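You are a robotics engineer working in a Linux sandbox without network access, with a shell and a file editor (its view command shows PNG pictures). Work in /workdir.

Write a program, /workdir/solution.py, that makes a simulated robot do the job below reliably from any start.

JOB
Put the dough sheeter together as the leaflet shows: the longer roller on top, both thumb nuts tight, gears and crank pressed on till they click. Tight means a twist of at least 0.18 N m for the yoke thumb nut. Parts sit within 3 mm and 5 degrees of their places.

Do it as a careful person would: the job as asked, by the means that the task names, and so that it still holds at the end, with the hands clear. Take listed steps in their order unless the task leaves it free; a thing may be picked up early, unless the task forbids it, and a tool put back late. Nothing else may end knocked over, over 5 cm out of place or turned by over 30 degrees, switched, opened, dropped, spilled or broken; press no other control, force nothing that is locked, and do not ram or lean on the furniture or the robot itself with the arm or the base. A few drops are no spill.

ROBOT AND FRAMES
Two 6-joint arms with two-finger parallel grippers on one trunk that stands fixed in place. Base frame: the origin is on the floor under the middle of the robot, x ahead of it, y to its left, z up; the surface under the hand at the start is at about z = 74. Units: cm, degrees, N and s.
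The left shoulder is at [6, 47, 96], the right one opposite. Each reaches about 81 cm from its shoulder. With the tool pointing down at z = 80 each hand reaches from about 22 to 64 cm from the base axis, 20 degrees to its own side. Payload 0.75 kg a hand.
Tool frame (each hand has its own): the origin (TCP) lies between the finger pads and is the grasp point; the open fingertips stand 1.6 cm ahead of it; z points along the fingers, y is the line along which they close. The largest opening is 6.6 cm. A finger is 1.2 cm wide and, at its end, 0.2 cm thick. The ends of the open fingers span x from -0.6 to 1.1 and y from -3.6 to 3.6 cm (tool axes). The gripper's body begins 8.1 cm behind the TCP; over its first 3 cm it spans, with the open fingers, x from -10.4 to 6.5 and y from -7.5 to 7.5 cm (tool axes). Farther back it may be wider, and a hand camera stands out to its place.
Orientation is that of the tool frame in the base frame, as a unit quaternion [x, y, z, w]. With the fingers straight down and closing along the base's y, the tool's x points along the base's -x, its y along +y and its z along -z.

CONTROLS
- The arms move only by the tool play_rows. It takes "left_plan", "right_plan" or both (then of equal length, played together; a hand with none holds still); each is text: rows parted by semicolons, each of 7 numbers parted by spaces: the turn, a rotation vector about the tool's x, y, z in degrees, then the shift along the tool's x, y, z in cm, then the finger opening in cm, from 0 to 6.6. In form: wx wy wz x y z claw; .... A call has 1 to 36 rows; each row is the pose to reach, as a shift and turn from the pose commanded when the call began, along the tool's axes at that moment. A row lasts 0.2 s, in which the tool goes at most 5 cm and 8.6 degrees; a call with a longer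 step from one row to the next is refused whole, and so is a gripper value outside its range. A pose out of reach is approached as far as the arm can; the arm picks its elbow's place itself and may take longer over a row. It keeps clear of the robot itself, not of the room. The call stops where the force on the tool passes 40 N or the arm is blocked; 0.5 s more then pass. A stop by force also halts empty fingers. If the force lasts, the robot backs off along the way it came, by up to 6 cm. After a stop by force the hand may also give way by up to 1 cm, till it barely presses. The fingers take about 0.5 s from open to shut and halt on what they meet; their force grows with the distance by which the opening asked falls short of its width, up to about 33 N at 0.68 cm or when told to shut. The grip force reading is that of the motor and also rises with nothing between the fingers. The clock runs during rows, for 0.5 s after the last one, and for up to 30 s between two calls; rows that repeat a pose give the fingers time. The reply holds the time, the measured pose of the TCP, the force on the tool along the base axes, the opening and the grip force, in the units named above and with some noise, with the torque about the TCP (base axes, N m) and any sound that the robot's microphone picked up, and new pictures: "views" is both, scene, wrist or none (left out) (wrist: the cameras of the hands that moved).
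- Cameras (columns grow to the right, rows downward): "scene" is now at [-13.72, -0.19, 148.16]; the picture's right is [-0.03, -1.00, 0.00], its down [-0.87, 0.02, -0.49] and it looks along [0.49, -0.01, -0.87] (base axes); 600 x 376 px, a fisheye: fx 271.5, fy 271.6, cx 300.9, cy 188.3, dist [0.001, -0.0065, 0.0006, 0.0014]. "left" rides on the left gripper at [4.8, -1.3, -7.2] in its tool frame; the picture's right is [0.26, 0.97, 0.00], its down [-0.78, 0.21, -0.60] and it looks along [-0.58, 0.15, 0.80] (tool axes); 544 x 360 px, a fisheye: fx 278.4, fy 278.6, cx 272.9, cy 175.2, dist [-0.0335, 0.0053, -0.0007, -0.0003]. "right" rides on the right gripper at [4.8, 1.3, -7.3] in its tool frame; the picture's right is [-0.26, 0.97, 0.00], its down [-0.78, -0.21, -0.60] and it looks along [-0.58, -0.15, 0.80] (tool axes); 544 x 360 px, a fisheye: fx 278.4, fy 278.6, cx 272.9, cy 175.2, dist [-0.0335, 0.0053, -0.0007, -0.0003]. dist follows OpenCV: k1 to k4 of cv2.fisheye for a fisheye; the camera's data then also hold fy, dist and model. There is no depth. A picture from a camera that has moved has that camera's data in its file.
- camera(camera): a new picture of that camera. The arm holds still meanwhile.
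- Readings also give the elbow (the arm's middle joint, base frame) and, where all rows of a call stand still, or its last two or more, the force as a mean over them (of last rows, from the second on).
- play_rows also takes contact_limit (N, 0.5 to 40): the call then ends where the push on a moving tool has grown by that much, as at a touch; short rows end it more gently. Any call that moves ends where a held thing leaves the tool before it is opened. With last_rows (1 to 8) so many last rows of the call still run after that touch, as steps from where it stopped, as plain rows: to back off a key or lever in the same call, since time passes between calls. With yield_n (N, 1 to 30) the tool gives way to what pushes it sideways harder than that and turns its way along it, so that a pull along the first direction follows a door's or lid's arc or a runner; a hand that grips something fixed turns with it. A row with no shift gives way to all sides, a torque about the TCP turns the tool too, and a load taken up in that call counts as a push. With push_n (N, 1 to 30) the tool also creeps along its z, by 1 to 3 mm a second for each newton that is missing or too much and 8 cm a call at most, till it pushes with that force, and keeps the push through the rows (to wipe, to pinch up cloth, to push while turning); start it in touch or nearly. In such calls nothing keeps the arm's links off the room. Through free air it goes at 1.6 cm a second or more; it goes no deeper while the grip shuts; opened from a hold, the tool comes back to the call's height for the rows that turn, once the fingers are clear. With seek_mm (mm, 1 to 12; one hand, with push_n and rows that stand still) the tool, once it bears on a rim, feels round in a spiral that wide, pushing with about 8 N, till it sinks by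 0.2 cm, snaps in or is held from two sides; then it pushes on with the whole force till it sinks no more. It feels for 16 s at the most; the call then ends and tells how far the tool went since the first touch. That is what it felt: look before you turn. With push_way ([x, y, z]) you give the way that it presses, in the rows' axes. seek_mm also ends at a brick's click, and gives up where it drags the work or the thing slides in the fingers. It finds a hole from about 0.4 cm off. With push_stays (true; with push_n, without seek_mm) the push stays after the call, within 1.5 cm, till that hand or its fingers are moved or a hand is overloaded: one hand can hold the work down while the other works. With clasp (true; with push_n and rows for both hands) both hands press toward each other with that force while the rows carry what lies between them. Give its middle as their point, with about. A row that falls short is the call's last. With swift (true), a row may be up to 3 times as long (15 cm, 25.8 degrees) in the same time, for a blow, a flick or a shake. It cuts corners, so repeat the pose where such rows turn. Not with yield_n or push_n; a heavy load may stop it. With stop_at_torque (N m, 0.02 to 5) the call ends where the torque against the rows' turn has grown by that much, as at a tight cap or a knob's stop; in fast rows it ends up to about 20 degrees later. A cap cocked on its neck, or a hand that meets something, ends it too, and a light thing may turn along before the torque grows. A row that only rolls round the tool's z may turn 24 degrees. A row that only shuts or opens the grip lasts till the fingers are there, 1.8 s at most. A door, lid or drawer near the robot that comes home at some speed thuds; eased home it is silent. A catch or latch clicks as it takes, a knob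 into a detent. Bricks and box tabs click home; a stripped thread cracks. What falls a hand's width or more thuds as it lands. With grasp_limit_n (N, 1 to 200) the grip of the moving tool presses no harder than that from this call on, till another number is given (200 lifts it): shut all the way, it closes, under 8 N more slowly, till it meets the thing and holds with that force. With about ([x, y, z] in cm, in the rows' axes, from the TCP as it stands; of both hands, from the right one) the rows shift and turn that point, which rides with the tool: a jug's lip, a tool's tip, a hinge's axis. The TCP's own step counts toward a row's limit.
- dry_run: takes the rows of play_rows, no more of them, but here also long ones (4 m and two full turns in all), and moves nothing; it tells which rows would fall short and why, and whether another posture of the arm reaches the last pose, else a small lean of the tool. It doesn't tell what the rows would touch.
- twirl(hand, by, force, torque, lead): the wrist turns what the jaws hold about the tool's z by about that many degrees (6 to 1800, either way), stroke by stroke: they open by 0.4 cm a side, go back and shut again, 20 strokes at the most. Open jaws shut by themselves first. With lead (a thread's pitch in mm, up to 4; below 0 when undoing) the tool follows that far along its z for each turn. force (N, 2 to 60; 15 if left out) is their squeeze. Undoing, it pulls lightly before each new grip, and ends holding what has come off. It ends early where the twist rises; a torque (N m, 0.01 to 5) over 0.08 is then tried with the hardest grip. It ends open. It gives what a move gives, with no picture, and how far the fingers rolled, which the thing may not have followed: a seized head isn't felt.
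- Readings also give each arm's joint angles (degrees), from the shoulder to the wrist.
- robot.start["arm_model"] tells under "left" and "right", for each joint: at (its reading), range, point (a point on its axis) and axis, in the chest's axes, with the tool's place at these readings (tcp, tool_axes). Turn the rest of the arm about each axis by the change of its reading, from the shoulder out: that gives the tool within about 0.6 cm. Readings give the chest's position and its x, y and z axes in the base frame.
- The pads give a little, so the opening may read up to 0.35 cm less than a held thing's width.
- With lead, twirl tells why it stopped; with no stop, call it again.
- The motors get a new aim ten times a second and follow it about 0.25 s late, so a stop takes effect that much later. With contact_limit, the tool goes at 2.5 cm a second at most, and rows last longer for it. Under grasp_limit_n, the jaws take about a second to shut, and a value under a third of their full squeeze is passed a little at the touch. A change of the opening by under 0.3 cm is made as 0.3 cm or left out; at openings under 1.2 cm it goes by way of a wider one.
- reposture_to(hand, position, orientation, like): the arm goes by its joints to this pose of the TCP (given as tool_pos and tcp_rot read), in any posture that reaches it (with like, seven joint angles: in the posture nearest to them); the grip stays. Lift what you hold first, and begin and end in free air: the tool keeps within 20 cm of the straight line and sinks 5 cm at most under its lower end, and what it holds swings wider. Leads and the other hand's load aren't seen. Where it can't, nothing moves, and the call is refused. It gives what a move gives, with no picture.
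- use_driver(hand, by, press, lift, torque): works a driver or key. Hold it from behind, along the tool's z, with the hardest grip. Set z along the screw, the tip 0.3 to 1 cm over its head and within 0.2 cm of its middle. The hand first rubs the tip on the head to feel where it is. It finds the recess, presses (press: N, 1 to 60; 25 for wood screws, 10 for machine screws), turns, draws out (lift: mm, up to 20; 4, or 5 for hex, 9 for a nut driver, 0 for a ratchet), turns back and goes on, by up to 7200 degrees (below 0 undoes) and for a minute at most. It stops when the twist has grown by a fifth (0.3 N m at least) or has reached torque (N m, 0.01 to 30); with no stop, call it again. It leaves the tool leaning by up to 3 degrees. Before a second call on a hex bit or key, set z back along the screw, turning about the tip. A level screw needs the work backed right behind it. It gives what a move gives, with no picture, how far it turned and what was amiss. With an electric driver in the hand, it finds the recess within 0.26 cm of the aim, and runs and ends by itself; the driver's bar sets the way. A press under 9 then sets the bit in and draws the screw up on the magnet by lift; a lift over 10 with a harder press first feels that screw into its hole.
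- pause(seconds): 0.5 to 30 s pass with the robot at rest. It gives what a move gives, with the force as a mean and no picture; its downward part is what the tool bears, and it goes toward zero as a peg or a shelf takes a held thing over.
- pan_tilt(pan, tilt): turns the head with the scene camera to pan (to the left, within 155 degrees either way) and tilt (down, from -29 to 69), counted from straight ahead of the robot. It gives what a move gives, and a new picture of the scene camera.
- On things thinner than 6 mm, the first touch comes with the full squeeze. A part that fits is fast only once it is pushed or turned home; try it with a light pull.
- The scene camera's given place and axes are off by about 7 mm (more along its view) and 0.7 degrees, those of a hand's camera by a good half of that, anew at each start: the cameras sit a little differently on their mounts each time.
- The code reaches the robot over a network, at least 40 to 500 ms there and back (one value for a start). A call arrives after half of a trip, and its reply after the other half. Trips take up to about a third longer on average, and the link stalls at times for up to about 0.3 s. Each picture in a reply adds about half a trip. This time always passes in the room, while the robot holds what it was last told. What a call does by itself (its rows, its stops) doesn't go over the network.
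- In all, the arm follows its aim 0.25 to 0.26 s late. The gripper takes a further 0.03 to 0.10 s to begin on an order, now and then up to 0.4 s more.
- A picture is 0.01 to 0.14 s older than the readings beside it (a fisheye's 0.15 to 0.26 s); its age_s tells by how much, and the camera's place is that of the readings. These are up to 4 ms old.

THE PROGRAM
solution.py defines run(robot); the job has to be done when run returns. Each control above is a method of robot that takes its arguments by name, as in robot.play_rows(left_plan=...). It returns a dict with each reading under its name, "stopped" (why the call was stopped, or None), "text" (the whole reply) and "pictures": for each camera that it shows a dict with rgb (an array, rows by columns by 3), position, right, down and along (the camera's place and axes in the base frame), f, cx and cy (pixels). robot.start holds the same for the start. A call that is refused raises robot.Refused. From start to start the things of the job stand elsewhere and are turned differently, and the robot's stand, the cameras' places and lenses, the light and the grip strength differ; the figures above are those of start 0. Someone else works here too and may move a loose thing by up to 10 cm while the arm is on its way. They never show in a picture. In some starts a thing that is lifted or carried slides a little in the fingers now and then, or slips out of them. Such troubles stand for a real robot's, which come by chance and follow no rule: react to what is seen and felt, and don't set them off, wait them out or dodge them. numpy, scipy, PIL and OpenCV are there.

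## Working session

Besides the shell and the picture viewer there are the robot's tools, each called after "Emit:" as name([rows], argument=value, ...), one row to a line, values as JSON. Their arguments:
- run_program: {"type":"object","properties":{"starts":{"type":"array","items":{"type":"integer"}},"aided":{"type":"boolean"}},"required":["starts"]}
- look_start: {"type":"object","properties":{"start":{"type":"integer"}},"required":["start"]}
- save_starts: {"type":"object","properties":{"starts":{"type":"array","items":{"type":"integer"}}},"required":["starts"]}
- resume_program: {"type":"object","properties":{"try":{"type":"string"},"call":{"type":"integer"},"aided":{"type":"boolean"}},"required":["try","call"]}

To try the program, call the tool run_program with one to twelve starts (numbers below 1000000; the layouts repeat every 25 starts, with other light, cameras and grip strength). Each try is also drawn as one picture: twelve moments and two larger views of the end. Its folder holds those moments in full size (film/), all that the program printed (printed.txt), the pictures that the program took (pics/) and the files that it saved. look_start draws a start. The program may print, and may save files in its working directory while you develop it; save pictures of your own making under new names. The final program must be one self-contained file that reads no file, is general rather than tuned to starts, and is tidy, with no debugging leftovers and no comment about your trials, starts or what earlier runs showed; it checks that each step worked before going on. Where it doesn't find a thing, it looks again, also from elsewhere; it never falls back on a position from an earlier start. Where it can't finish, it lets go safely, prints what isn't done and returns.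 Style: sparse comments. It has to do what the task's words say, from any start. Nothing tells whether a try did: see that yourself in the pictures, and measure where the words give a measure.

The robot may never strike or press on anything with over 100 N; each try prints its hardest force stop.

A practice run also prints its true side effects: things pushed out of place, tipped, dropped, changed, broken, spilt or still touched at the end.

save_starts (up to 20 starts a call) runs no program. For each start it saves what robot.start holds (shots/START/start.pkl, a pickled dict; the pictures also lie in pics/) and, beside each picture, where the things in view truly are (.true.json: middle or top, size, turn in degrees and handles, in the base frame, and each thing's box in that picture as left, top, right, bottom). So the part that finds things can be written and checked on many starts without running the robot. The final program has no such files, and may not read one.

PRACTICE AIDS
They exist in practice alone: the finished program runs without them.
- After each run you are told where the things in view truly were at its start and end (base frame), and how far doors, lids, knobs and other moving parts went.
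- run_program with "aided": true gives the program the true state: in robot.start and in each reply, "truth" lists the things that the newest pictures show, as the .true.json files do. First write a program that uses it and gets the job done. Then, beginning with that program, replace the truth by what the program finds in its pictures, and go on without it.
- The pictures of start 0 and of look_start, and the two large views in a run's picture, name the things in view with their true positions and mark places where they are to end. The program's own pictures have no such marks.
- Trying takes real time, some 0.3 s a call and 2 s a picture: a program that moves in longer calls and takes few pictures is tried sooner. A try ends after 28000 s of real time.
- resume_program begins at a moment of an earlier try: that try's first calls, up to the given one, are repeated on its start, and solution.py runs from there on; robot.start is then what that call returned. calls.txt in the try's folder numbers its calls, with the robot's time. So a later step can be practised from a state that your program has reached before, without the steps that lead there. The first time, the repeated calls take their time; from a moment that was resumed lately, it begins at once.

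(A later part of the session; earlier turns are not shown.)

Emit:
run_program(starts=[0,8])

```text
start 0: the program ran to its end; ended at 93 s after 36 calls; force stops 0; side effects: none; picture: runs/011_start0/film.png
truly, at the start (base frame, cm): brass bottom bearing middle [28.8, 24.3, 74.7], turned 95.0 degrees; brass bottom bearing middle [27.6, 18.6, 74.7], turned 106.0 degrees; white middle bearing middle [52.1, 2.7, 75.9], turned 28.0 degrees; white middle bearing middle [23.3, -0.6, 75.9], turned 21.0 degrees; black top bearing middle [27.5, 10.7, 75.7], turned 163.0 degrees; black top bearing middle [61.3, 7.8, 75.7], turned -173.0 degrees; lower sheeter roller middle [42.8, 20.7, 76.6], turned 13.0 degrees; upper sheeter roller middle [50.5, 21.7, 76.6], turned -167.0 degrees; green sheeter yoke middle [50.6, -28.2, 74.5], turned -100.0 degrees; green sheeter yoke middle [37.8, -38.2, 74.5], turned -52.0 degrees; yoke thumb nut middle [66.1, -27.7, 74.6], turned -149.0 degrees; yoke thumb nut middle [43.8, -21.2, 74.6], turned 88.0 degrees; white sheeter gear middle [49.5, -54.8, 75.1], turned -161.0 degrees; red sheeter gear middle [32.7, -28.1, 75.1], turned 70.0 degrees; sheeter crank middle [57.7, -8.6, 75.0], turned 36.0 degrees; roller rest middle [46.4, 22.5, 74.7], turned -77.0 degrees
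truly, at the end (base frame, cm): brass bottom bearing middle [28.8, 24.3, 74.7], turned 95.0 degrees; brass bottom bearing middle [27.6, 18.6, 74.7], turned 106.0 degrees; white middle bearing middle [52.1, 2.7, 75.9], turned 28.0 degrees; white middle bearing middle [23.3, -0.6, 75.9], turned 21.0 degrees; black top bearing middle [27.5, 10.7, 75.7], turned 163.0 degrees; black top bearing middle [61.3, 7.8, 75.7], turned -173.0 degrees; lower sheeter roller middle [42.8, 20.7, 76.6], turned 13.0 degrees; upper sheeter roller middle [50.5, 21.7, 76.6], turned -167.0 degrees; green sheeter yoke middle [50.6, -28.2, 74.5], turned -100.0 degrees; green sheeter yoke middle [37.8, -38.2, 74.5], turned -52.0 degrees; yoke thumb nut middle [66.1, -27.7, 74.6], turned -149.0 degrees; yoke thumb nut middle [43.8, -21.2, 74.6], turned 88.0 degrees; white sheeter gear middle [49.5, -54.8, 75.1], turned -161.0 degrees; red sheeter gear middle [32.7, -28.1, 75.1], turned 70.0 degrees; sheeter crank middle [57.7, -8.6, 75.0], turned 36.0 degrees; roller rest middle [46.4, 22.5, 74.7], turned -77.0 degrees
frame [40.44 -4.4  74.    0.   -0.   -0.38]
left 7 [1.62 2.03 2.24 1.7  1.36 0.56 2.21] learned [[ 0.01 -0.07 -0.11 -0.04 -0.08 -0.06]
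 [-0.01  0.04  0.14  0.    0.08  0.16]]
right 7 [1.01 1.35 1.22 0.97 1.76 1.34 1.37] learned [[ 0.06  0.01  0.26 -0.02  0.02  0.16]
 [-0.06 -0.09  0.01 -0.01 -0.07  0.04]]
[39.71 -4.92 73.98  0.   -0.   -0.32] 
 [[ 0.63  0.19  0.03 -1.52  0.3   0.66]
 [ 0.   -0.07 -0.16  0.18  0.03  0.03]
 [-0.01  0.07  0.02  0.21 -0.3  -0.  ]
 [-1.01 -0.11 -0.19  2.51  1.71 -3.07]
 [ 0.34  0.07  0.35  0.05  0.    0.1 ]
 [ 0.01 -0.07 -0.    0.16  0.19 -0.  ]] 
 [[0.11 0.19 0.07 0.03 0.04 0.14]
 [0.02 0.02 0.02 0.04 0.08 0.08]
 [0.1  0.08 0.07 0.13 0.11 0.01]
 [0.11 0.16 0.07 0.03 0.04 0.14]
 [0.02 0.02 0.02 0.04 0.09 0.08]
 [0.1  0.08 0.07 0.12 0.08 0.01]]
== checkpoint cal after call 36
time 77.1309928894043 6.37717989 93.4

start 8: the program ran to its end; ended at 102 s after 38 calls; force stops 0; side effects: none; picture: runs/011_start8/film.png
truly, at the start (base frame, cm): brass bottom bearing middle [38.3, 14.5, 74.7], turned 152.0 degrees; brass bottom bearing middle [28.4, -6.4, 74.7], turned 124.0 degrees; white middle bearing middle [27.7, 39.1, 75.9], turned 57.0 degrees; white middle bearing middle [40.1, 36.2, 75.9], turned -74.0 degrees; black top bearing middle [27.2, 25.2, 75.7], turned -137.0 degrees; black top bearing middle [46.6, 12.7, 75.7], turned 51.0 degrees; lower sheeter roller middle [54.9, 21.8, 76.6], turned 2.0 degrees; upper sheeter roller middle [62.6, 21.3, 76.6], turned -178.0 degrees; green sheeter yoke middle [39.3, -31.2, 74.5], turned 126.0 degrees; yoke thumb nut middle [61.3, -41.2, 74.6], turned -73.0 degrees; yoke thumb nut middle [66.8, -9.9, 74.6], turned -160.0 degrees; white sheeter gear middle [42.0, -21.1, 75.1], turned -75.0 degrees; red sheeter gear middle [31.1, -29.2, 75.1], turned -72.0 degrees; sheeter crank middle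 [35.9, -44.1, 75.0], turned -135.0 degrees; roller rest middle [58.7, 22.9, 74.7], turned -88.0 degrees
truly, at the end (base frame, cm): brass bottom bearing middle [38.3, 14.5, 74.7], turned 152.0 degrees; brass bottom bearing middle [28.4, -6.4, 74.7], turned 124.0 degrees; white middle bearing middle [27.7, 39.1, 75.9], turned 57.0 degrees; white middle bearing middle [40.1, 36.2, 75.9], turned -74.0 degrees; black top bearing middle [27.2, 25.2, 75.7], turned -137.0 degrees; black top bearing middle [46.6, 12.7, 75.7], turned 51.0 degrees; lower sheeter roller middle [54.9, 21.8, 76.6], turned 2.0 degrees; upper sheeter roller middle [62.6, 21.3, 76.6], turned -178.0 degrees; green sheeter yoke middle [60.5, -1.1, 74.5], turned 10.0 degrees; green sheeter yoke middle [39.3, -31.2, 74.5], turned 126.0 degrees; yoke thumb nut middle [61.3, -41.2, 74.6], turned -73.0 degrees; yoke thumb nut middle [66.8, -9.9, 74.6], turned -160.0 degrees; white sheeter gear middle [42.0, -21.1, 75.1], turned -75.0 degrees; red sheeter gear middle [31.1, -29.2, 75.1], turned -72.0 degrees; sheeter crank middle [35.9, -44.1, 75.0], turned -135.0 degrees
frame [44.95  0.56 74.    0.   -0.   -0.51]
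left 7 [1.46 1.55 1.61 1.55 1.07 0.79 0.94] learned [[-0.11  0.02  0.01 -0.11  0.09 -0.  ]
 [ 0.01  0.14 -0.01  0.04  0.    0.14]]
right 7 [1.64 1.07 1.12 1.27 1.37 1.63 2.2 ] learned [[ 0.08 -0.05  0.17  0.03 -0.06  0.05]
 [-0.04 -0.06  0.09 -0.17 -0.05  0.01]]
[45.3  -0.65 73.97  0.   -0.   -0.91] 
 [[ 0.92 -0.06  0.05  0.02 -3.22  2.3 ]
 [-0.49  0.13  0.12  0.17  0.2  -0.36]
 [-0.01  0.09  0.05  0.02  0.04 -0.  ]
 [-1.25 -0.1   0.1   0.86  1.22 -4.57]
 [-0.09  0.02  1.06 -0.23  0.44 -0.37]
 [ 0.01 -0.08 -0.03  0.12  0.07 -0.  ]] 
 [[0.1  0.16 0.07 0.02 0.03 0.13]
 [0.02 0.02 0.01 0.04 0.08 0.08]
 [0.1  0.09 0.07 0.09 0.1  0.01]
 [0.11 0.17 0.08 0.03 0.05 0.14]
 [0.02 0.02 0.02 0.05 0.09 0.08]
 [0.1  0.09 0.07 0.09 0.12 0.01]]
== checkpoint cal after call 38
time 83.75674033164978 6.514634203 101.5
```

```bash
cd /workdir && ls -la . src dev runs | head -100 && cat src/10_space.py src/20_shapes.py
```

```text
.:
total 44
drwxr-xr-x  9 agent agent 4096 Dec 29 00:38 .
drwxr-xr-x 22 root  root  4096 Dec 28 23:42 ..
drwxr-xr-x  3 agent agent 4096 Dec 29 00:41 dev
drwxr-xr-x  2 agent agent 4096 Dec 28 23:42 pics
drwxr-xr-x 14 agent agent 4096 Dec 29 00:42 runs
drwxr-xr-x 27 agent agent 4096 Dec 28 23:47 shots
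-rw-r--r--  1 agent agent  924 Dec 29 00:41 solution.py
drwxr-xr-x  2 agent agent 4096 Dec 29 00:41 src
drwxr-xr-x  3 agent agent 4096 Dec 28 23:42 start0
drwxr-xr-x  2 agent agent 4096 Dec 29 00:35 tmp

dev:
total 168
drwxr-xr-x 3 agent agent  4096 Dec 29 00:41 .
drwxr-xr-x 9 agent agent  4096 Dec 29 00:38 ..
drwxr-xr-x 2 agent agent  4096 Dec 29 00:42 __pycache__
-rw-r--r-- 1 agent agent  3423 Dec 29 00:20 an1.py
-rw-r--r-- 1 agent agent  2292 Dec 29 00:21 an2.py
-rw-r--r-- 1 agent agent   863 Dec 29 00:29 an3.py
-rw-r--r-- 1 agent agent  1979 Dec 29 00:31 an4.py
-rw-r--r-- 1 agent agent  1204 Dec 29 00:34 an5.py
-rw-r--r-- 1 agent agent   827 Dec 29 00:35 an6.py
-rw-r--r-- 1 agent agent  1532 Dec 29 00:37 an7.py
-rw-r--r-- 1 agent agent  3000 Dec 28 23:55 ba0.py
-rw-r--r-- 1 agent agent   240 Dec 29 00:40 build.py
-rw-r--r-- 1 agent agent   576 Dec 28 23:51 crop.py
-rw-r--r-- 1 agent agent  2471 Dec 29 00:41 devtools.py
-rw-r--r-- 1 agent agent  3123 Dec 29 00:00 fg0.py
-rw-r--r-- 1 agent agent  1855 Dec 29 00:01 fg1.py
-rw-r--r-- 1 agent agent  2331 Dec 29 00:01 fg2.py
-rw-r--r-- 1 agent agent  2060 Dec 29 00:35 fg3.py
-rw-r--r-- 1 agent agent   762 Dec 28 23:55 fr0.py
-rw-r--r-- 1 agent agent  2282 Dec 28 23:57 fr1.py
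-rw-r--r-- 1 agent agent  2885 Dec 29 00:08 frs.py
-rw-r--r-- 1 agent agent  3352 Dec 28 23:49 kin.py
-rw-r--r-- 1 agent agent 49178 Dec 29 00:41 lib.py
-rw-r--r-- 1 agent agent   694 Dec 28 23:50 mont.py
-rw-r--r-- 1 agent agent  2675 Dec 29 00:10 mv.py
-rw-r--r-- 1 agent agent  5216 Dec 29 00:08 parts0.py
-rw-r--r-- 1 agent agent  3872 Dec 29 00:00 shapefit.py
-rw-r--r-- 1 agent agent  6378 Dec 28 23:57 vis.py

runs:
total 56
drwxr-xr-x 14 agent agent 4096 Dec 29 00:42 .
drwxr-xr-x  9 agent agent 4096 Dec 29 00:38 ..
drwxr-xr-x  3 agent agent 4096 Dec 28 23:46 002_start1
drwxr-xr-x  4 agent agent 4096 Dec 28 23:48 004_start0
drwxr-xr-x  4 agent agent 4096 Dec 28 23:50 005_start0
drwxr-xr-x  4 agent agent 4096 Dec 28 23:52 006_start0
drwxr-xr-x  4 agent agent 4096 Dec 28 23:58 007_start3
drwxr-xr-x  4 agent agent 4096 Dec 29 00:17 008_start0
drwxr-xr-x  4 agent agent 4096 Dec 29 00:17 008_start13
drwxr-xr-x  4 agent agent 4096 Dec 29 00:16 008_start8
drwxr-xr-x  4 agent agent 4096 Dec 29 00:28 009_start0
drwxr-xr-x  4 agent agent 4096 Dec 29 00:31 010_start0
drwxr-xr-x  4 agent agent 4096 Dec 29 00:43 011_start0
drwxr-xr-x  4 agent agent 4096 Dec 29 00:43 011_start8

src:
total 68
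drwxr-xr-x 2 agent agent 4096 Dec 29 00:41 .
drwxr-xr-x 9 agent agent 4096 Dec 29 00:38 ..
-rw-r--r-- 1 agent agent 6038 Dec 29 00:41 10_space.py
-rw-r--r-- 1 agent agent 7577 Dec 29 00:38 20_shapes.py
-rw-r--r-- 1 agent agent 8678 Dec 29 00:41 30_sight.py
-rw-r--r-- 1 agent agent 8153 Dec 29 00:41 40_arm.py
-rw-r--r-- 1 agent agent 8024 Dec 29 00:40 50_room.py
-rw-r--r-- 1 agent agent 5119 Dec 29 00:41 55_calib.py
-rw-r--r-- 1 agent agent 5589 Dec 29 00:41 70_cell.py
"""Assembles the dough sheeter with two arms.

Units are cm and degrees. Poses are 4x4 matrices; most helpers also take stacks of them.
"""
import copy
import itertools
import re
from dataclasses import dataclass, field

import cv2
import numpy as np
from scipy.optimize import least_squares
from scipy.spatial import ConvexHull
from scipy.spatial.transform import Rotation


class Setback(Exception):
    """A step did not work; it may be tried again."""


# ---------------------------------------------------------------- poses

X, Y, Z = np.eye(3)
EYE = np.eye(4)
norm = np.linalg.norm


def unit(v):
    return v / (norm(v, axis=-1, keepdims=True) + 1e-12)


def rigid(axes, place=(0, 0, 0)):
    axes, place = np.asarray(axes, float), np.asarray(place, float)
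    T = np.zeros(np.broadcast_shapes(axes.shape[:-2], place.shape[:-1]) + (4, 4))
    T[..., :3, :3], T[..., :3, 3], T[..., 3, 3] = axes, place, 1
    return T


def shift(place):
    return rigid(np.eye(3), place)


def spin(axis, degrees):
    angle = np.radians(np.asarray(degrees, float))[..., None, None]
    K = np.array([[0, -axis[2], axis[1]], [axis[2], 0, -axis[0]], [-axis[1], axis[0], 0]])
    return rigid(np.eye(3) + np.sin(angle) * K + (1 - np.cos(angle)) * (K @ K))


def inverse(T):
    axes = np.swapaxes(T[..., :3, :3], -1, -2)
    return rigid(axes, -(axes @ T[..., :3, 3:])[..., 0])


def carry(T, points):
    points = np.asarray(points, float)
    if points.ndim == 1:
        return T[..., :3, :3] @ points + T[..., :3, 3]
    return points @ np.swapaxes(T[..., :3, :3], -1, -2) + T[..., None, :3, 3]


def twist(d):
    """Pose from a shift and a rotation vector."""
    d = np.asarray(d, float)
    axes = Rotation.from_rotvec(d[..., 3:].reshape(-1, 3), degrees=True).as_matrix()
    return rigid(axes.reshape(d.shape[:-1] + (3, 3)), d[..., :3])


def untwist(T):
    turn = Rotation.from_matrix(T[..., :3, :3].reshape(-1, 3, 3)).as_rotvec(degrees=True)
    return np.concatenate([T[..., :3, 3], turn.reshape(T.shape[:-2] + (3,))], -1)


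def wrapped(degrees, period=360):
    return (degrees + period / 2) % period - period / 2


def angle_between(a, b):
    return np.degrees(np.arccos(np.clip((unit(a) * unit(b)).sum(-1), -1, 1)))


def lattice(*axes):
    return np.stack(np.meshgrid(*axes, indexing='ij'), -1).reshape(-1, len(axes))


def glide(start, end, step=0.5):
    """Poses on the straight way from start to end, both included."""
    d = untwist(inverse(start) @ end)
    n = int(max(norm(d[:3]) / step, norm(d[3:]) / (4 * step))) + 2
    return start @ twist(np.linspace(0, 1, n)[:, None] * d)


# ---------------------------------------------------------------- kinematics

UPPER_ARM = np.array([5.955, 0, 30])
FOREARM, HAND = 30.0, 19.97
LOWEST = np.array([-100, -75, 26, -165, 10, -170])
HIGHEST = np.array([130, 67, 160, 165, 123, 170])


@dataclass
class Chain:
    side: int
    base: np.ndarray

    def links(self, q):
        """Frames of the six joints and of the tool."""
        q = np.asarray(q, float)
        s = self.side
        waist = self.base @ spin(Z, s * q[..., 0])
        upper = waist @ spin(Y, q[..., 1])
        elbow = upper @ shift(UPPER_ARM) @ spin(Y, q[..., 2])
        roll = elbow @ shift(FOREARM * Z) @ spin(Z, s * q[..., 3])
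        pitch = roll @ spin(Y, q[..., 4])
        turn = pitch @ spin(Z, s * q[..., 5])
        return waist, upper, elbow, roll, pitch, turn, turn @ shift(HAND * Z)

    def tool(self, q):
        return self.links(q)[-1]

    def joints(self, T):
        """Joint angles for tool poses; the elbow is straight where they are out of reach."""
        T = inverse(self.base) @ T
        d = carry(T, -HAND * Z)
        upper, lead = norm(UPPER_ARM), np.arctan2(UPPER_ARM[0], UPPER_ARM[2])
        cos = np.clip(((d * d).sum(-1) - upper ** 2 - FOREARM ** 2) / (2 * upper * FOREARM), -1, 1)
        bend = np.arccos(cos)
        lean = (np.arctan2(np.hypot(d[..., 0], d[..., 1]), d[..., 2])
                - np.arctan2(FOREARM * np.sin(bend), upper + FOREARM * cos))
        waist, q2, q3 = np.degrees([np.arctan2(d[..., 1], d[..., 0]), lean - lead, bend + lead])
        M = inverse(spin(Z, waist) @ spin(Y, q2 + q3)) @ T
        roll, pitch, turn = np.degrees([np.arctan2(M[..., 1, 2], M[..., 0, 2]),
                                        np.arccos(np.clip(M[..., 2, 2], -1, 1)),
                                        np.arctan2(M[..., 2, 1], -M[..., 2, 0])])
        return np.stack([self.side * waist, q2, q3, self.side * roll, pitch, self.side * turn], -1)

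    def jacobian(self, q):
        """Shift and turn of the tool, along the base axes, for a degree of each joint."""
        *frames, tool = self.links(q)
        axes = np.array([f[:3, :3] @ a for f, a in
                         zip(frames, (self.side * Z, Y, Y, self.side * Z, Y, self.side * Z))])
        levers = tool[:3, 3] - np.array([f[:3, 3] for f in frames])
        return np.c_[np.radians(np.cross(axes, levers)), axes].T

    def weight_torques(self, q, load=0.0):
        """Torque of the arm's weight, and of a load in kg, on each joint (N m)."""
        *frames, tool = self.links(q)
        masses = ((0.8, carry(frames[1], 0.65 * UPPER_ARM), 2), (0.7, carry(frames[2], 16.5 * Z), 3),
                  (0.9, carry(tool, -0.7 * X - 10.5 * Z), 6), (load, tool[..., :3, 3], 6))
        torques = np.zeros(np.shape(q))
        for j, axis in enumerate((self.side * Z, Y, Y, self.side * Z, Y, self.side * Z)):
            about = frames[j][..., :3, :3] @ axis
            for mass, at, last in masses:
                if j < last:
                    lever = (at - frames[j][..., :3, 3]) / 100
                    torques[..., j] += (np.cross(lever, -9.81 * mass * Z) * about).sum(-1)
        return torques


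def slack(q):
    """Degrees left to the nearest joint limit."""
    return np.minimum(q - LOWEST, HIGHEST - q).min(-1)


def travel(a, b):
    """Rough time of a joint move, in seconds."""
    return (np.abs(a - b) / [25, 25, 30, 40, 40, 50]).max(-1) + (np.abs(a - b) / 300).sum(-1)


# ---------------------------------------------------------------- shapes

AXIS_ORDER = {0: [2, 0, 1], 1: [0, 2, 1], 2: [0, 1, 2]}


def block(xs, ys, zs):
    return lattice(xs, ys, zs).astype(float)


def prism(outline, ends, axis=2):
    return np.array([[u, v, w] for w in ends for u, v in outline], float)[:, AXIS_ORDER[axis]]


def circle(radius, at=(0, 0), n=24):
    t = np.arange(n) * 2 * np.pi / n
    radius = radius * (2 / (1 + np.cos(np.pi / n)) if n > 8 else 1)
    return np.c_[at[0] + radius * np.cos(t), at[1] + radius * np.sin(t)]


def drum(radii, ends, at=(0, 0), axis=2, n=24):
    return np.vstack([prism(circle(r, at, n), [w], axis)
                      for r, w in zip(np.broadcast_to(radii, len(ends)), ends)])


def hole(radius, level, at=(0, 0), facing=1):
    return drum(radius, [level], at, n=16), facing * Z


class Shape:
    """A union of convex solids, with sample points along its edges and drawn marks."""

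    def __init__(self, solids, marks=(), step=0.2, edgeless=()):
        self.solids, self.step = solids, step
        planes, samples = [], []

        def sample(a, b, left, right, mark):
            n = max(1, round(norm(b - a) / step))
            samples.extend(np.r_[a + (b - a) * t, unit(b - a), left, right, mark, norm(b - a) / n]
                           for t in (np.arange(n) + 0.5) / n)

        for k, corners in enumerate(solids):
            hull = ConvexHull(corners)
            faces = hull.equations
            planes.append(faces[np.unique(faces.round(3) + 0.0, axis=0, return_index=True)[1]])
            for i, neighbours in enumerate(() if k in edgeless else hull.neighbors):
                for j in neighbours:
                    if j > i and faces[i, :3] @ faces[j, :3] < 0.9995:
                        a, b = corners[np.intersect1d(hull.simplices[i], hull.simplices[j])]
                        sample(a, b, faces[i, :3], faces[j, :3], False)
        for outline, normal in marks:
            for a, b in zip(outline, np.roll(outline, -1, 0)):
                sample(a, b, normal, normal, True)
        self.planes = np.vstack(planes).astype(np.float32)
        self.first = np.cumsum([0] + [len(p) for p in planes[:-1]])
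        corners = np.vstack(solids)
        self.centre = (corners.min(0) + corners.max(0)) / 2
        self.radius = norm(corners - self.centre, axis=1).max()

        samples = np.array(samples)
        points, along, left, right, (mark, length) = *np.split(samples[:, :12], 4, 1), samples[:, 12:].T
        out = unit(left + right)
        buried = sum(self.holds(points + 0.02 * (np.cos(t) * out + np.sin(t) * np.cross(along, out))).astype(int)
                     for t in (np.arange(12) + 0.3) * np.pi / 6)
        rounded = ((left * right).sum(1) > 0.85) & (mark == 0)
        keep = (mark > 0) | np.where(rounded, buried <= 6, (buried != 6) & (buried < 11))
        self.points, self.along, self.left, self.right, self.rounded, self.length = (
            a[keep] for a in (points, along, left, right, rounded, length))

    def depths(self, points):
        return np.asarray(points, np.float32) @ self.planes[:, :3].T + self.planes[:, 3]

    def holds(self, points):
        return (np.maximum.reduceat(self.depths(points), self.first, axis=1) < 0).any(1)

    def hides(self, eye, points, grow=-0.01):
        """Whether the shape, grown a little, lies between the eye and each point."""
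        sight, to = points - eye, self.centre - eye
        t = np.clip(sight @ to / (sight * sight).sum(1), 0, 1)
        near = np.flatnonzero(norm(t[:, None] * sight - to, axis=1) < self.radius + 2 * abs(grow))
        hidden = np.zeros(len(points), bool)
        a = self.depths(eye[None]) - np.float32(grow)
        for some in np.array_split(near, len(near) // 1500 + 1) if len(near) else ():
            b = self.depths(points[some]) - np.float32(grow)
            t = a / np.where(np.abs(a - b) < 1e-7, 1e-7, a - b)
            enter = np.maximum.reduceat(np.where(a > 0, np.where(b > 0, 2, t), 0), self.first, axis=1)
            leave = np.minimum.reduceat(np.where((b > 0) & (a <= 0), t, 1), self.first, axis=1)
            hidden[some] = (enter < leave).any(1)
        return hidden

    def visible(self, eye):
        sight = eye - self.points
        left, right = (sight * self.left).sum(1) > 0, (sight * self.right).sum(1) > 0
        i = np.flatnonzero(np.where(self.rounded, left != right, left | right))
        return i[~self.hides(eye, self.points[i])]


# The frame's axes: x to its rear, y to its left, origin on the table under its middle.
CHEEK, STUD, POST_TOP, STUD_TOP = 7.4, 2.7, 14.8, 17.0
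SLOT_FLOOR, LOWER_AXIS, UPPER_AXIS = 6.2, 7.6, 11.3
SIDES = (1, -1)


def frame_shape():
    solids = [block((-5.96, 5.96), (-9.96, 9.96), (0, 1.15)), block((-3.96, -3.22), (-6.63, 6.63), (1.15, 4.3)),
              prism([(3.2, 8.9), (10, 10.6), (10, 10.52), (3.2, 8.82)], (-6.6, 6.6), axis=1)]
    for s in SIDES:
        ys = (s * 6.63, s * 8.18)
        solids += [block((-3.98, 3.98), ys, (1.15, 6.18))]
        solids += [block((t * 1.27, t * 3.98), ys, (6.18, 14.78)) for t in SIDES]
        solids += [drum((0.28, 0.28, 0.2), (14.78, 16.85, STUD_TOP), (-STUD, s * CHEEK), n=12),
                   drum(0.28, (14.78, 15.8), (STUD, s * CHEEK), n=12)]
        solids += [drum(0.62, (1.15, 1.7), (t * 5, s * 9), n=6) for t in SIDES]
    label = np.array([[-3.99, y, z] for y, z in ((-5.05, 1.6), (5.05, 1.6), (5.05, 3.9), (-5.05, 3.9))])
    return Shape(solids, [(label, -X)], step=0.4)


def bearing_shape(height, top, bottom):
    solids = []
    for s in SIDES:
        solids += [block((-1.15, 1.15), (s * 0.62, s * 1.2), (0, height))]
        solids += [block((t * 0.85, t * 1.15), (s * 1.2, s * 1.8), (0, height)) for t in SIDES]
    t = np.linspace(0, np.pi, 8)
    y, d = 0.62 * np.cos(t), 0.62 * np.sin(t)
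    solids += [prism([(y[k], z) for k in (i, i + 1) for z in (bottom * d[k], height - top * d[k])],
                     (-1.15, 1.15), axis=0) for i in range(7)]
    return Shape(solids)


def yoke_shape():
    outline = [(s * x, t * y) for s in SIDES for t in SIDES for x, y in ((0.9, 3.6), (0.5, 4))]
    return Shape([prism(outline, (0, 1))], [hole(0.36, z, (0, s * STUD), f) for s in SIDES for z, f in ((1, 1), (0, -1))])


def nut_shape():
    return Shape([drum(1.26, (0, 1.2))], [hole(0.3, 1.2), hole(0.3, 0, facing=-1)])


def gear_shape():
    tooth = prism([(x, s * y) for s in SIDES for x, y in ((1.2, 0.26), (1.75, 0.26), (2.17, 0.1))], (0, 0.95))
    return Shape([drum(1.03, (0.95, 2.2)), drum(1.45, (0, 0.95), n=20)] + [carry(spin(Z, 36 * k), tooth) for k in range(10)],
                 [hole(0.4, 2.2), hole(0.4, 0, facing=-1)])


TIP = np.array([0.34, 0, 1.6])


def finger_solids(opening, side):
    """In tool axes. The inner face leans, so that the opening is the gap between the tips."""
    blade = [(x, y, z) for xs, thick, z in (((-0.17, 0.85), 0.16, 1.6), ((-1.85, 1.72), 1.7, -2.9),
                                            ((-2.69, 2.15), 1.9, -5.1)) for x in xs for y in (0, thick)]
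    solids = [np.array(blade), drum(0.9, (0, 1.9), (1.86, -5.02), axis=1), block((-1.8, 1.9), (0, 1.9), (-8, -5))]
    return [np.c_[s[:, 0], side * (opening / 2 + 0.198 - 0.107 * s[:, 2] + s[:, 1]), s[:, 2]] for s in solids]


def fingers_shape(opening):
    screws = [(drum(0.075, [s * (opening / 2 + 0.85)], (-0.05 + 1.22 * k, -6.25), axis=1, n=8), -s * Y)
              for s in SIDES for k in (-1, 0, 1)]
    return Shape(finger_solids(opening, 1) + finger_solids(opening, -1), screws, step=0.15, edgeless=(2, 5))
```

```bash
cd /workdir && cat src/30_sight.py src/40_arm.py
```

```text
# ---------------------------------------------------------------- pictures and edges

class View:
    """A fisheye picture, its camera's pose and the shapes that stand in front of it."""

    def __init__(self, picture, pose=None, screens=()):
        self.rgb = picture['rgb']
        self.size = np.array(self.rgb.shape[1::-1])
        self.focal, self.middle = np.array([picture['f'], picture['fy']]), np.array([picture['cx'], picture['cy']])
        self.dist = picture['dist']
        given = rigid(np.column_stack([picture[k] for k in ('right', 'down', 'along')]), picture['position'])
        self.pose = twist(untwist(given)) if pose is None else pose
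        self.screens = list(screens)
        self.cache = {}

    def copy(self, pose, rgb):
        other = copy.copy(self)
        other.pose, other.rgb, other.screens, other.cache = pose, rgb, [], {}
        return other

    @property
    def eye(self):
        return self.pose[:3, 3]

    def stretch(self, angle):
        return 1 + angle ** 2 * np.polyval(self.dist[::-1], angle ** 2)

    def pixels(self, points):
        p = (points - self.eye) @ self.pose[:3, :3]
        off = np.hypot(p[..., 0], p[..., 1]) + 1e-9
        angle = np.arctan2(off, p[..., 2])
        return self.middle + self.focal * p[..., :2] * (angle * self.stretch(np.minimum(angle, 1.3)) / off)[..., None]

    def rays(self, pixels):
        p = (np.asarray(pixels, float) - self.middle) / self.focal
        angle = off = norm(p, axis=-1, keepdims=True) + 1e-9
        for _ in range(5):
            angle = off / self.stretch(angle)
        return np.concatenate([p * np.sin(angle) / off, np.cos(angle)], -1) @ self.pose[:3, :3].T

    def on_level(self, pixels, z):
        rays = self.rays(pixels)
        return self.eye + rays * (z - self.eye[2]) / np.minimum(rays[..., 2:], -1e-3)

    def inside(self, pixels, border=3):
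        return (((pixels > border) & (pixels < self.size - 1 - border)).all(-1)
                & (norm(pixels - self.middle, axis=-1) < self.focal[0] - border))

    def lookup(self, image, pixels):
        u, v = np.moveaxis(np.clip(np.round(pixels), 0, self.size - 1).astype(int), -1, 0)
        return image[v, u]

    def hidden(self, points, others=(), grow=0.06):
        hidden = np.zeros(len(points), bool)
        for shape, T in self.screens + list(others):
            back = inverse(T)
            hidden[~hidden] = shape.hides(carry(back, self.eye), carry(back, points[~hidden]), grow)
        return hidden

    def gradients(self):
        if 'gradients' not in self.cache:
            tone = 255 * (self.rgb.astype(np.float32) / 255) ** 0.75
            tone = cv2.GaussianBlur(tone, (0, 0), 0.8)
            self.cache['gradients'] = [cv2.Sobel(tone, -1, *order, scale=1 / 8) for order in ((1, 0), (0, 1))]
        return self.cache['gradients']

    def edge_maps(self, spread):
        """How much of an edge there is near each pixel, for twelve directions of its normal."""
        if spread not in self.cache:
            gx, gy = self.gradients()
            xx, yy, xy = (gx * gx).sum(2), (gy * gy).sum(2), (gx * gy).sum(2)
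            maps = []
            for t in np.arange(12) * np.pi / 12:
                c, s = float(np.cos(t)), float(np.sin(t))
                aligned = (c * c * xx + s * s * yy + 2 * c * s * xy) / (xx + yy + 1e-6)
                edge = cv2.dilate((xx + yy) / (xx + yy + 15) * cv2.pow(aligned, 8), np.ones((spread, spread)))
                maps.append((255 * cv2.GaussianBlur(edge, (0, 0), 0.4 * spread)).astype(np.uint8))
            self.cache[spread] = np.array(maps)
        return self.cache[spread]

    def edges(self, shape, T, others=()):
        """The shape's edge samples in view: points, pixels, normals, pixels per cm of shift, weights."""
        i = shape.visible(carry(inverse(T), self.eye))
        points = carry(T, shape.points[i])
        shown = self.inside(self.pixels(points))
        shown[shown] = ~self.hidden(points[shown], others)
        i, points = i[shown], points[shown]
        pixels = self.pixels(points)
        rate = np.stack([self.pixels(points + 1e-3 * axis) - pixels for axis in np.eye(3)], 2) * 1e3
        along = np.einsum('nij,nj->ni', rate, shape.along[i] @ T[:3, :3].T)
        normals = unit(along[:, ::-1] * [1, -1])
        weights = np.minimum(1, norm(along, axis=1) * shape.length[i] / 3)
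        return points, pixels, normals, np.einsum('ni,nij->nj', normals, rate), weights

    def edges_across(self, pixels, normals, reach):
        """Offsets and strengths of the four best edges along each normal."""
        steps = np.arange(-reach - 1, reach + 1.1, 0.5)
        tangents = normals[:, ::-1] * [1, -1]
        across = along = 0
        for aside in (-1.2, 0, 1.2):
            at = ((pixels + aside * tangents)[:, None] + steps[:, None] * normals[:, None]).astype(np.float32)
            gx, gy = (cv2.remap(g, at, None, cv2.INTER_CUBIC) / 3 for g in self.gradients())
            across = across + gx * normals[:, 0, None, None] + gy * normals[:, 1, None, None]
            along = along + gx * tangents[:, 0, None, None] + gy * tangents[:, 1, None, None]
        across, along = (across ** 2).sum(2), (along ** 2).sum(2)
        size = np.sqrt(across)
        a, b, c = size[:, :-2], size[:, 1:-1], size[:, 2:]
        strength = across / (across + 8) * (across / (across + along + 1e-6)) ** 3
        strength = np.where((b > a) & (b >= c), strength[:, 1:-1], 0)
        offsets = steps[1:-1] + 0.25 * np.clip((a - c) / (a - 2 * b + c - 1e-9), -1, 1)
        best = np.argsort(-strength * np.exp(-0.5 * (offsets / reach) ** 2), axis=1)[:, :4]
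        return np.take_along_axis(offsets, best, 1), np.take_along_axis(strength, best, 1)


@dataclass
class Fit:
    pose: np.ndarray
    information: np.ndarray
    quality: float
    support: float


def fit_edges(views, shape, T, spread, about=None, others=(), reaches=(5, 3, 2)):
    """Moves the shape onto the pictures' edges; spread is its leeway along and round the axes of about."""
    about = T @ shift(shape.centre) if about is None else about
    local, spread = inverse(about) @ T, np.maximum(spread, 1e-3)
    moved = np.zeros(6)
    for reach in reaches:
        found = []
        for view in views:
            points, pixels, normals, rate, weights = view.edges(shape, about @ twist(moved) @ local, others)
            if len(points):
                rate = rate @ about[:3, :3]
                levers = carry(inverse(about), points) - moved[:3]
                found.append((np.c_[rate, np.radians(np.cross(levers, rate))], weights,
                              *view.edges_across(pixels, normals, reach + 1)))
        if not found:
            return Fit(T, np.zeros((6, 6)), 0, 0)
        A, weights, offsets, strengths = map(np.concatenate, zip(*found))

        def pull(step, width):
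            share = strengths * np.exp(-0.5 * ((offsets - (A @ step)[:, None]) / width) ** 2)
            total = share.sum(1)
            return (share * offsets).sum(1) / (total + 1e-9), weights * total / (total + 0.25)

        step = np.zeros(6)
        for width in np.geomspace(0.6 * reach, max(0.7, 0.25 * reach), 8):
            wanted, trust = pull(step, width)
            weighted = A.T * (0.3 * trust / width ** 2)
            information = weighted @ A
            step = np.linalg.solve(information + np.diag(spread ** -2), weighted @ wanted - moved / spread ** 2)
        moved = untwist(shift(moved[:3]) @ twist(step) @ twist(np.r_[0, 0, 0, moved[3:]]))
    support = pull(step, 1.0)[1].sum()
    return Fit(about @ twist(moved) @ local, information, support / (weights.sum() + 1), support)


def rank_moves(view, shape, T, moves, others=(), spread=5, keep=3):
    """The few of many small moves that lay the shape best on the picture's edges, all unlike."""
    points, _, normals, _, weights = view.edges(shape, T, others)
    some = np.flatnonzero(weights > 0.3)
    some = some[::max(1, len(some) // 200)]
    if not len(some):
        return [T]
    way = np.round(np.arctan2(normals[some, 1], normals[some, 0]) / np.pi * 12).astype(int) % 12
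    scores = []
    for batch in np.array_split(moves, len(moves) // 500 + 1):
        u, v = np.clip(view.pixels(carry(batch, points[some])).round(), 0, view.size - 1).astype(int).T
        scores.append(view.edge_maps(spread)[way[:, None], v, u].mean(0))
    scores = np.concatenate(scores)
    marks = view.pixels(carry(moves, points[some[::max(1, len(some) // 10)]]))
    best = []
    for _ in range(keep):
        i = scores.argmax()
        best.append(moves[i] @ T)
        scores[norm(marks - marks[i], axis=2).mean(1) < 1.5 * spread] = -1
    return best


# ---------------------------------------------------------------- the arms

OPEN = 6.6
PARKED = np.array([-5, -35, 122, 0, 80, 0.0])
# How far the joints give to weight (degrees per N m) and to friction (degrees, and more per N m).
SAG = np.array([0, 0.135, 0.15, 0.5, 0.3, 0])
STICK = np.array([0.13, 0.35, 0.25, 0.17, 0.2, 0.25])
STICK_LOADED = np.array([0, 0.05, 0.06, 0, 0, 0])
SCATTER = np.array([0.05, 0.12, 0.15, 0.12, 0.12, 0.15])


class Stopped(Setback):
    pass


class Arm:
    """One arm. Its readings are off by constant joint offsets, which the calibration finds."""

    def __init__(self, robot, hand, side):
        self.robot, self.hand, self.side = robot, hand, side
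        self.nominal = Chain(side, shift(robot.start['chest position']) @ shift([6, -47 * side, 0]))
        self.chain = self.nominal
        self.offsets = np.zeros(6)
        axes = [[-0.2562 * side, 0.9666, 0], [-0.776, -0.2057 * side, -0.5962], [-0.5762, -0.1528 * side, 0.8029]]
        self.design_mount = self.mount = twist(untwist(rigid(np.transpose(axes), [4.84, 1.27 * side, -7.26])))
        self.opening, self.load = OPEN, 0.0
        self.learned = np.zeros((2, 6))
        self.finger_shapes = {}
        self.note(robot.start)
        self.aim = None

    def note(self, reply):
        """Takes in a reply; the joint angles are sharpened with the other rounded readings."""
        self.reply = reply
        q = np.delete(np.array(self.reading('joint angles'), float), 2)
        tool = self.nominal.tool(q)
        turn = Rotation.from_quat(self.reading('tcp_rot')) * Rotation.from_matrix(tool[:3, :3]).inv()
        miss = np.r_[self.reading('tool_pos') - tool[:3, 3], turn.as_rotvec(degrees=True)]
        noise = np.repeat([0.012, 0.05], 3)
        A = self.nominal.jacobian(q) / noise[:, None]
        self.read = q + np.linalg.solve(A.T @ A + np.eye(6) / 0.035 ** 2, A.T @ (miss / noise))

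    def reading(self, name):
        return np.array(self.reply[f'{self.hand}_{name}'])

    @property
    def q(self):
        return self.read + self.offsets

    @property
    def tool(self):
        return self.chain.tool(self.q)

    @property
    def width(self):
        return float(self.reading('width'))

    def fingers(self):
        gap = round(self.width, 2)
        if gap not in self.finger_shapes:
            self.finger_shapes = {gap: fingers_shape(gap)}
        return self.finger_shapes[gap]

    def look(self):
        picture = self.robot.camera(camera=self.hand)['pictures'][self.hand]
        return View(picture, self.tool @ self.mount, [(self.fingers(), self.tool)])

    def lead(self, q, way):
        """How far the aim has to run ahead of joints that move one way (+1 or -1)."""
        torques = self.chain.weight_torques(q, self.load)
        return (way * (STICK + STICK_LOADED * np.abs(torques)) - SAG * torques
                + np.where(way > 0, self.learned[1], self.learned[0]))

    def resume(self):
        """Gives the arm a known aim, where it stands. It has to be in free air."""
        aim = self.read - SAG * self.chain.weight_torques(self.q, self.load)
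        T = self.nominal.tool(aim)
        self.note(self.robot.reposture_to(
            hand=self.hand, position=T[:3, 3].tolist(), like=np.insert(aim, 2, 0).tolist(),
            orientation=Rotation.from_matrix(T[:3, :3]).as_quat().tolist()))
        self.aim = aim

    def send(self, steps, **options):
        """Plays poses relative to the present aim."""
        rows = ';'.join(' '.join(f'{v:.4f}' for v in (*d[3:], *d[:3], self.opening)) for d in untwist(steps))
        self.note(self.robot.play_rows(**{f'{self.hand}_plan': rows}, **options))
        return self.reply['stopped']

    def play(self, aims, **options):
        """Plays aims for the joints, with more rows between those that lie too far apart."""
        aims = np.vstack([self.aim, aims])
        T = self.nominal.tool(aims)
        d = untwist(inverse(T[:-1]) @ T[1:])
        rolls = np.abs(d[:, :5]).max(1) < 1e-6
        parts = np.maximum(norm(d[:, :3], axis=1) / 4.7, norm(d[:, 3:], axis=1) / np.where(rolls, 23, 8.2))
        rows = np.vstack([np.linspace(a, b, int(n) + 2)[1:] for a, b, n in zip(aims, aims[1:], parts)])
        for batch in np.array_split(rows, -(-len(rows) // 36)):
            stopped = self.send(inverse(self.nominal.tool(self.aim)) @ self.nominal.tool(batch), **options)
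            self.aim = self.read.copy() if stopped else batch[-1]
            if stopped:
                raise Stopped(f'the {self.hand} arm stopped: {stopped}')

    def follow(self, path, pace=3.5, rest=0, extra=0.0, **options):
        """Follows joint angles at pace (cm a row), with the aim led by what weight and friction take."""
        path = np.vstack([self.q, path])
        T = self.chain.tool(path)
        d = untwist(inverse(T[:-1]) @ T[1:])
        cost = np.max([norm(d[:, :3], axis=1), norm(d[:, 3:], axis=1) / 2.1, np.abs(np.diff(path, axis=0)).max(1) / 3], 0)
        clock = np.r_[0, np.cumsum(cost / pace + 1e-9)]
        rows = int(clock[-1] + min(clock[-1], 1.5)) + 1
        speed = np.minimum(1, (np.minimum(np.arange(rows), np.arange(rows)[::-1]) + 1) / 2.5)
        times = np.r_[0, np.cumsum(speed)] / speed.sum() * clock[-1]
        path = np.column_stack([np.interp(times, clock, angles) for angles in path.T])
        leads = self.lead(path, 1), self.lead(path, -1)
        lead, anchor, way, aims = self.aim - self.read, path[0], np.zeros(6), []
        for k in range(1, len(path)):
            moves = np.abs(path[k] - anchor) > 0.03
            way = np.where(moves, np.sign(path[k] - anchor), way)
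            anchor = np.where(moves, path[k], anchor)
            wanted = np.where(moves, np.where(way > 0, leads[0][k], leads[1][k]) + extra, lead)
            if k == 1 and np.abs(wanted - lead).max() > 0.5:
                aims.append(path[0] - self.offsets + lead + 0.75 * (wanted - lead))
            lead = wanted
            aims.append(anchor - self.offsets + lead)
        self.play(aims + aims[-1:] * rest, **options)
        return way

    def learn(self, goal, way):
        miss = np.clip(goal - self.q, -0.5, 0.5)
        self.learned += 0.2 * miss * [way < 0, way > 0]

    def settle(self, goal, tolerance, axes=np.eye(3), point=TIP, tries=6):
        """Nudges joints until a point of the tool is within tolerance (shift and turn, along axes) of its goal."""
        extra = np.zeros((2, 6))
        for _ in range(tries):
            tool = self.tool
            turn = untwist(goal @ inverse(tool))[3:]
            miss = np.r_[(carry(goal, point) - carry(tool, point)) @ axes, turn @ axes] / tolerance
            if np.abs(miss).max() < 1:
                return True
            J = self.chain.jacobian(self.q)
            J = np.r_[axes.T @ (J[:3] + np.radians(np.cross(J[3:].T, tool[:3, :3] @ point)).T), axes.T @ J[3:]]
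            J /= np.asarray(tolerance)[:, None]
            choices = []
            for used in lattice(*[[0, 1]] * 6)[1:]:
                A = J * used
                step = np.linalg.solve(A.T @ A + 0.3 * np.eye(6), A.T @ miss)
                step[np.abs(step) < 0.035] = 0
                noise = ((J * SCATTER * (step != 0)) ** 2).sum()
                choices.append((((J @ step - miss) ** 2).sum() + 0.3 * noise + 1e3 * (not step.any()), step))
            step = min(choices, key=lambda choice: choice[0])[1]
            wanted = self.q + step
            way = self.follow([wanted], extra=np.where(step > 0, extra[1], extra[0]))
            extra += np.clip(wanted - self.q, -0.6, 0.6) * [way < 0, way > 0]
        return False

    def slide(self, goal, pace=1.5, **options):
        """Moves the tool straight to a pose."""
        path = self.chain.joints(glide(self.tool, goal))
        if slack(path).min() < -4 or np.abs(np.diff(np.vstack([self.q, path]), axis=0)).max() > 25:
            raise Setback(f'the {self.hand} arm cannot go straight there')
        return path[-1], self.follow(path, pace, **options)

    def grip(self, opening, force=200):
        self.opening = float(np.clip(opening, 0, OPEN))
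        self.send(np.array([EYE]), grasp_limit_n=force)
```

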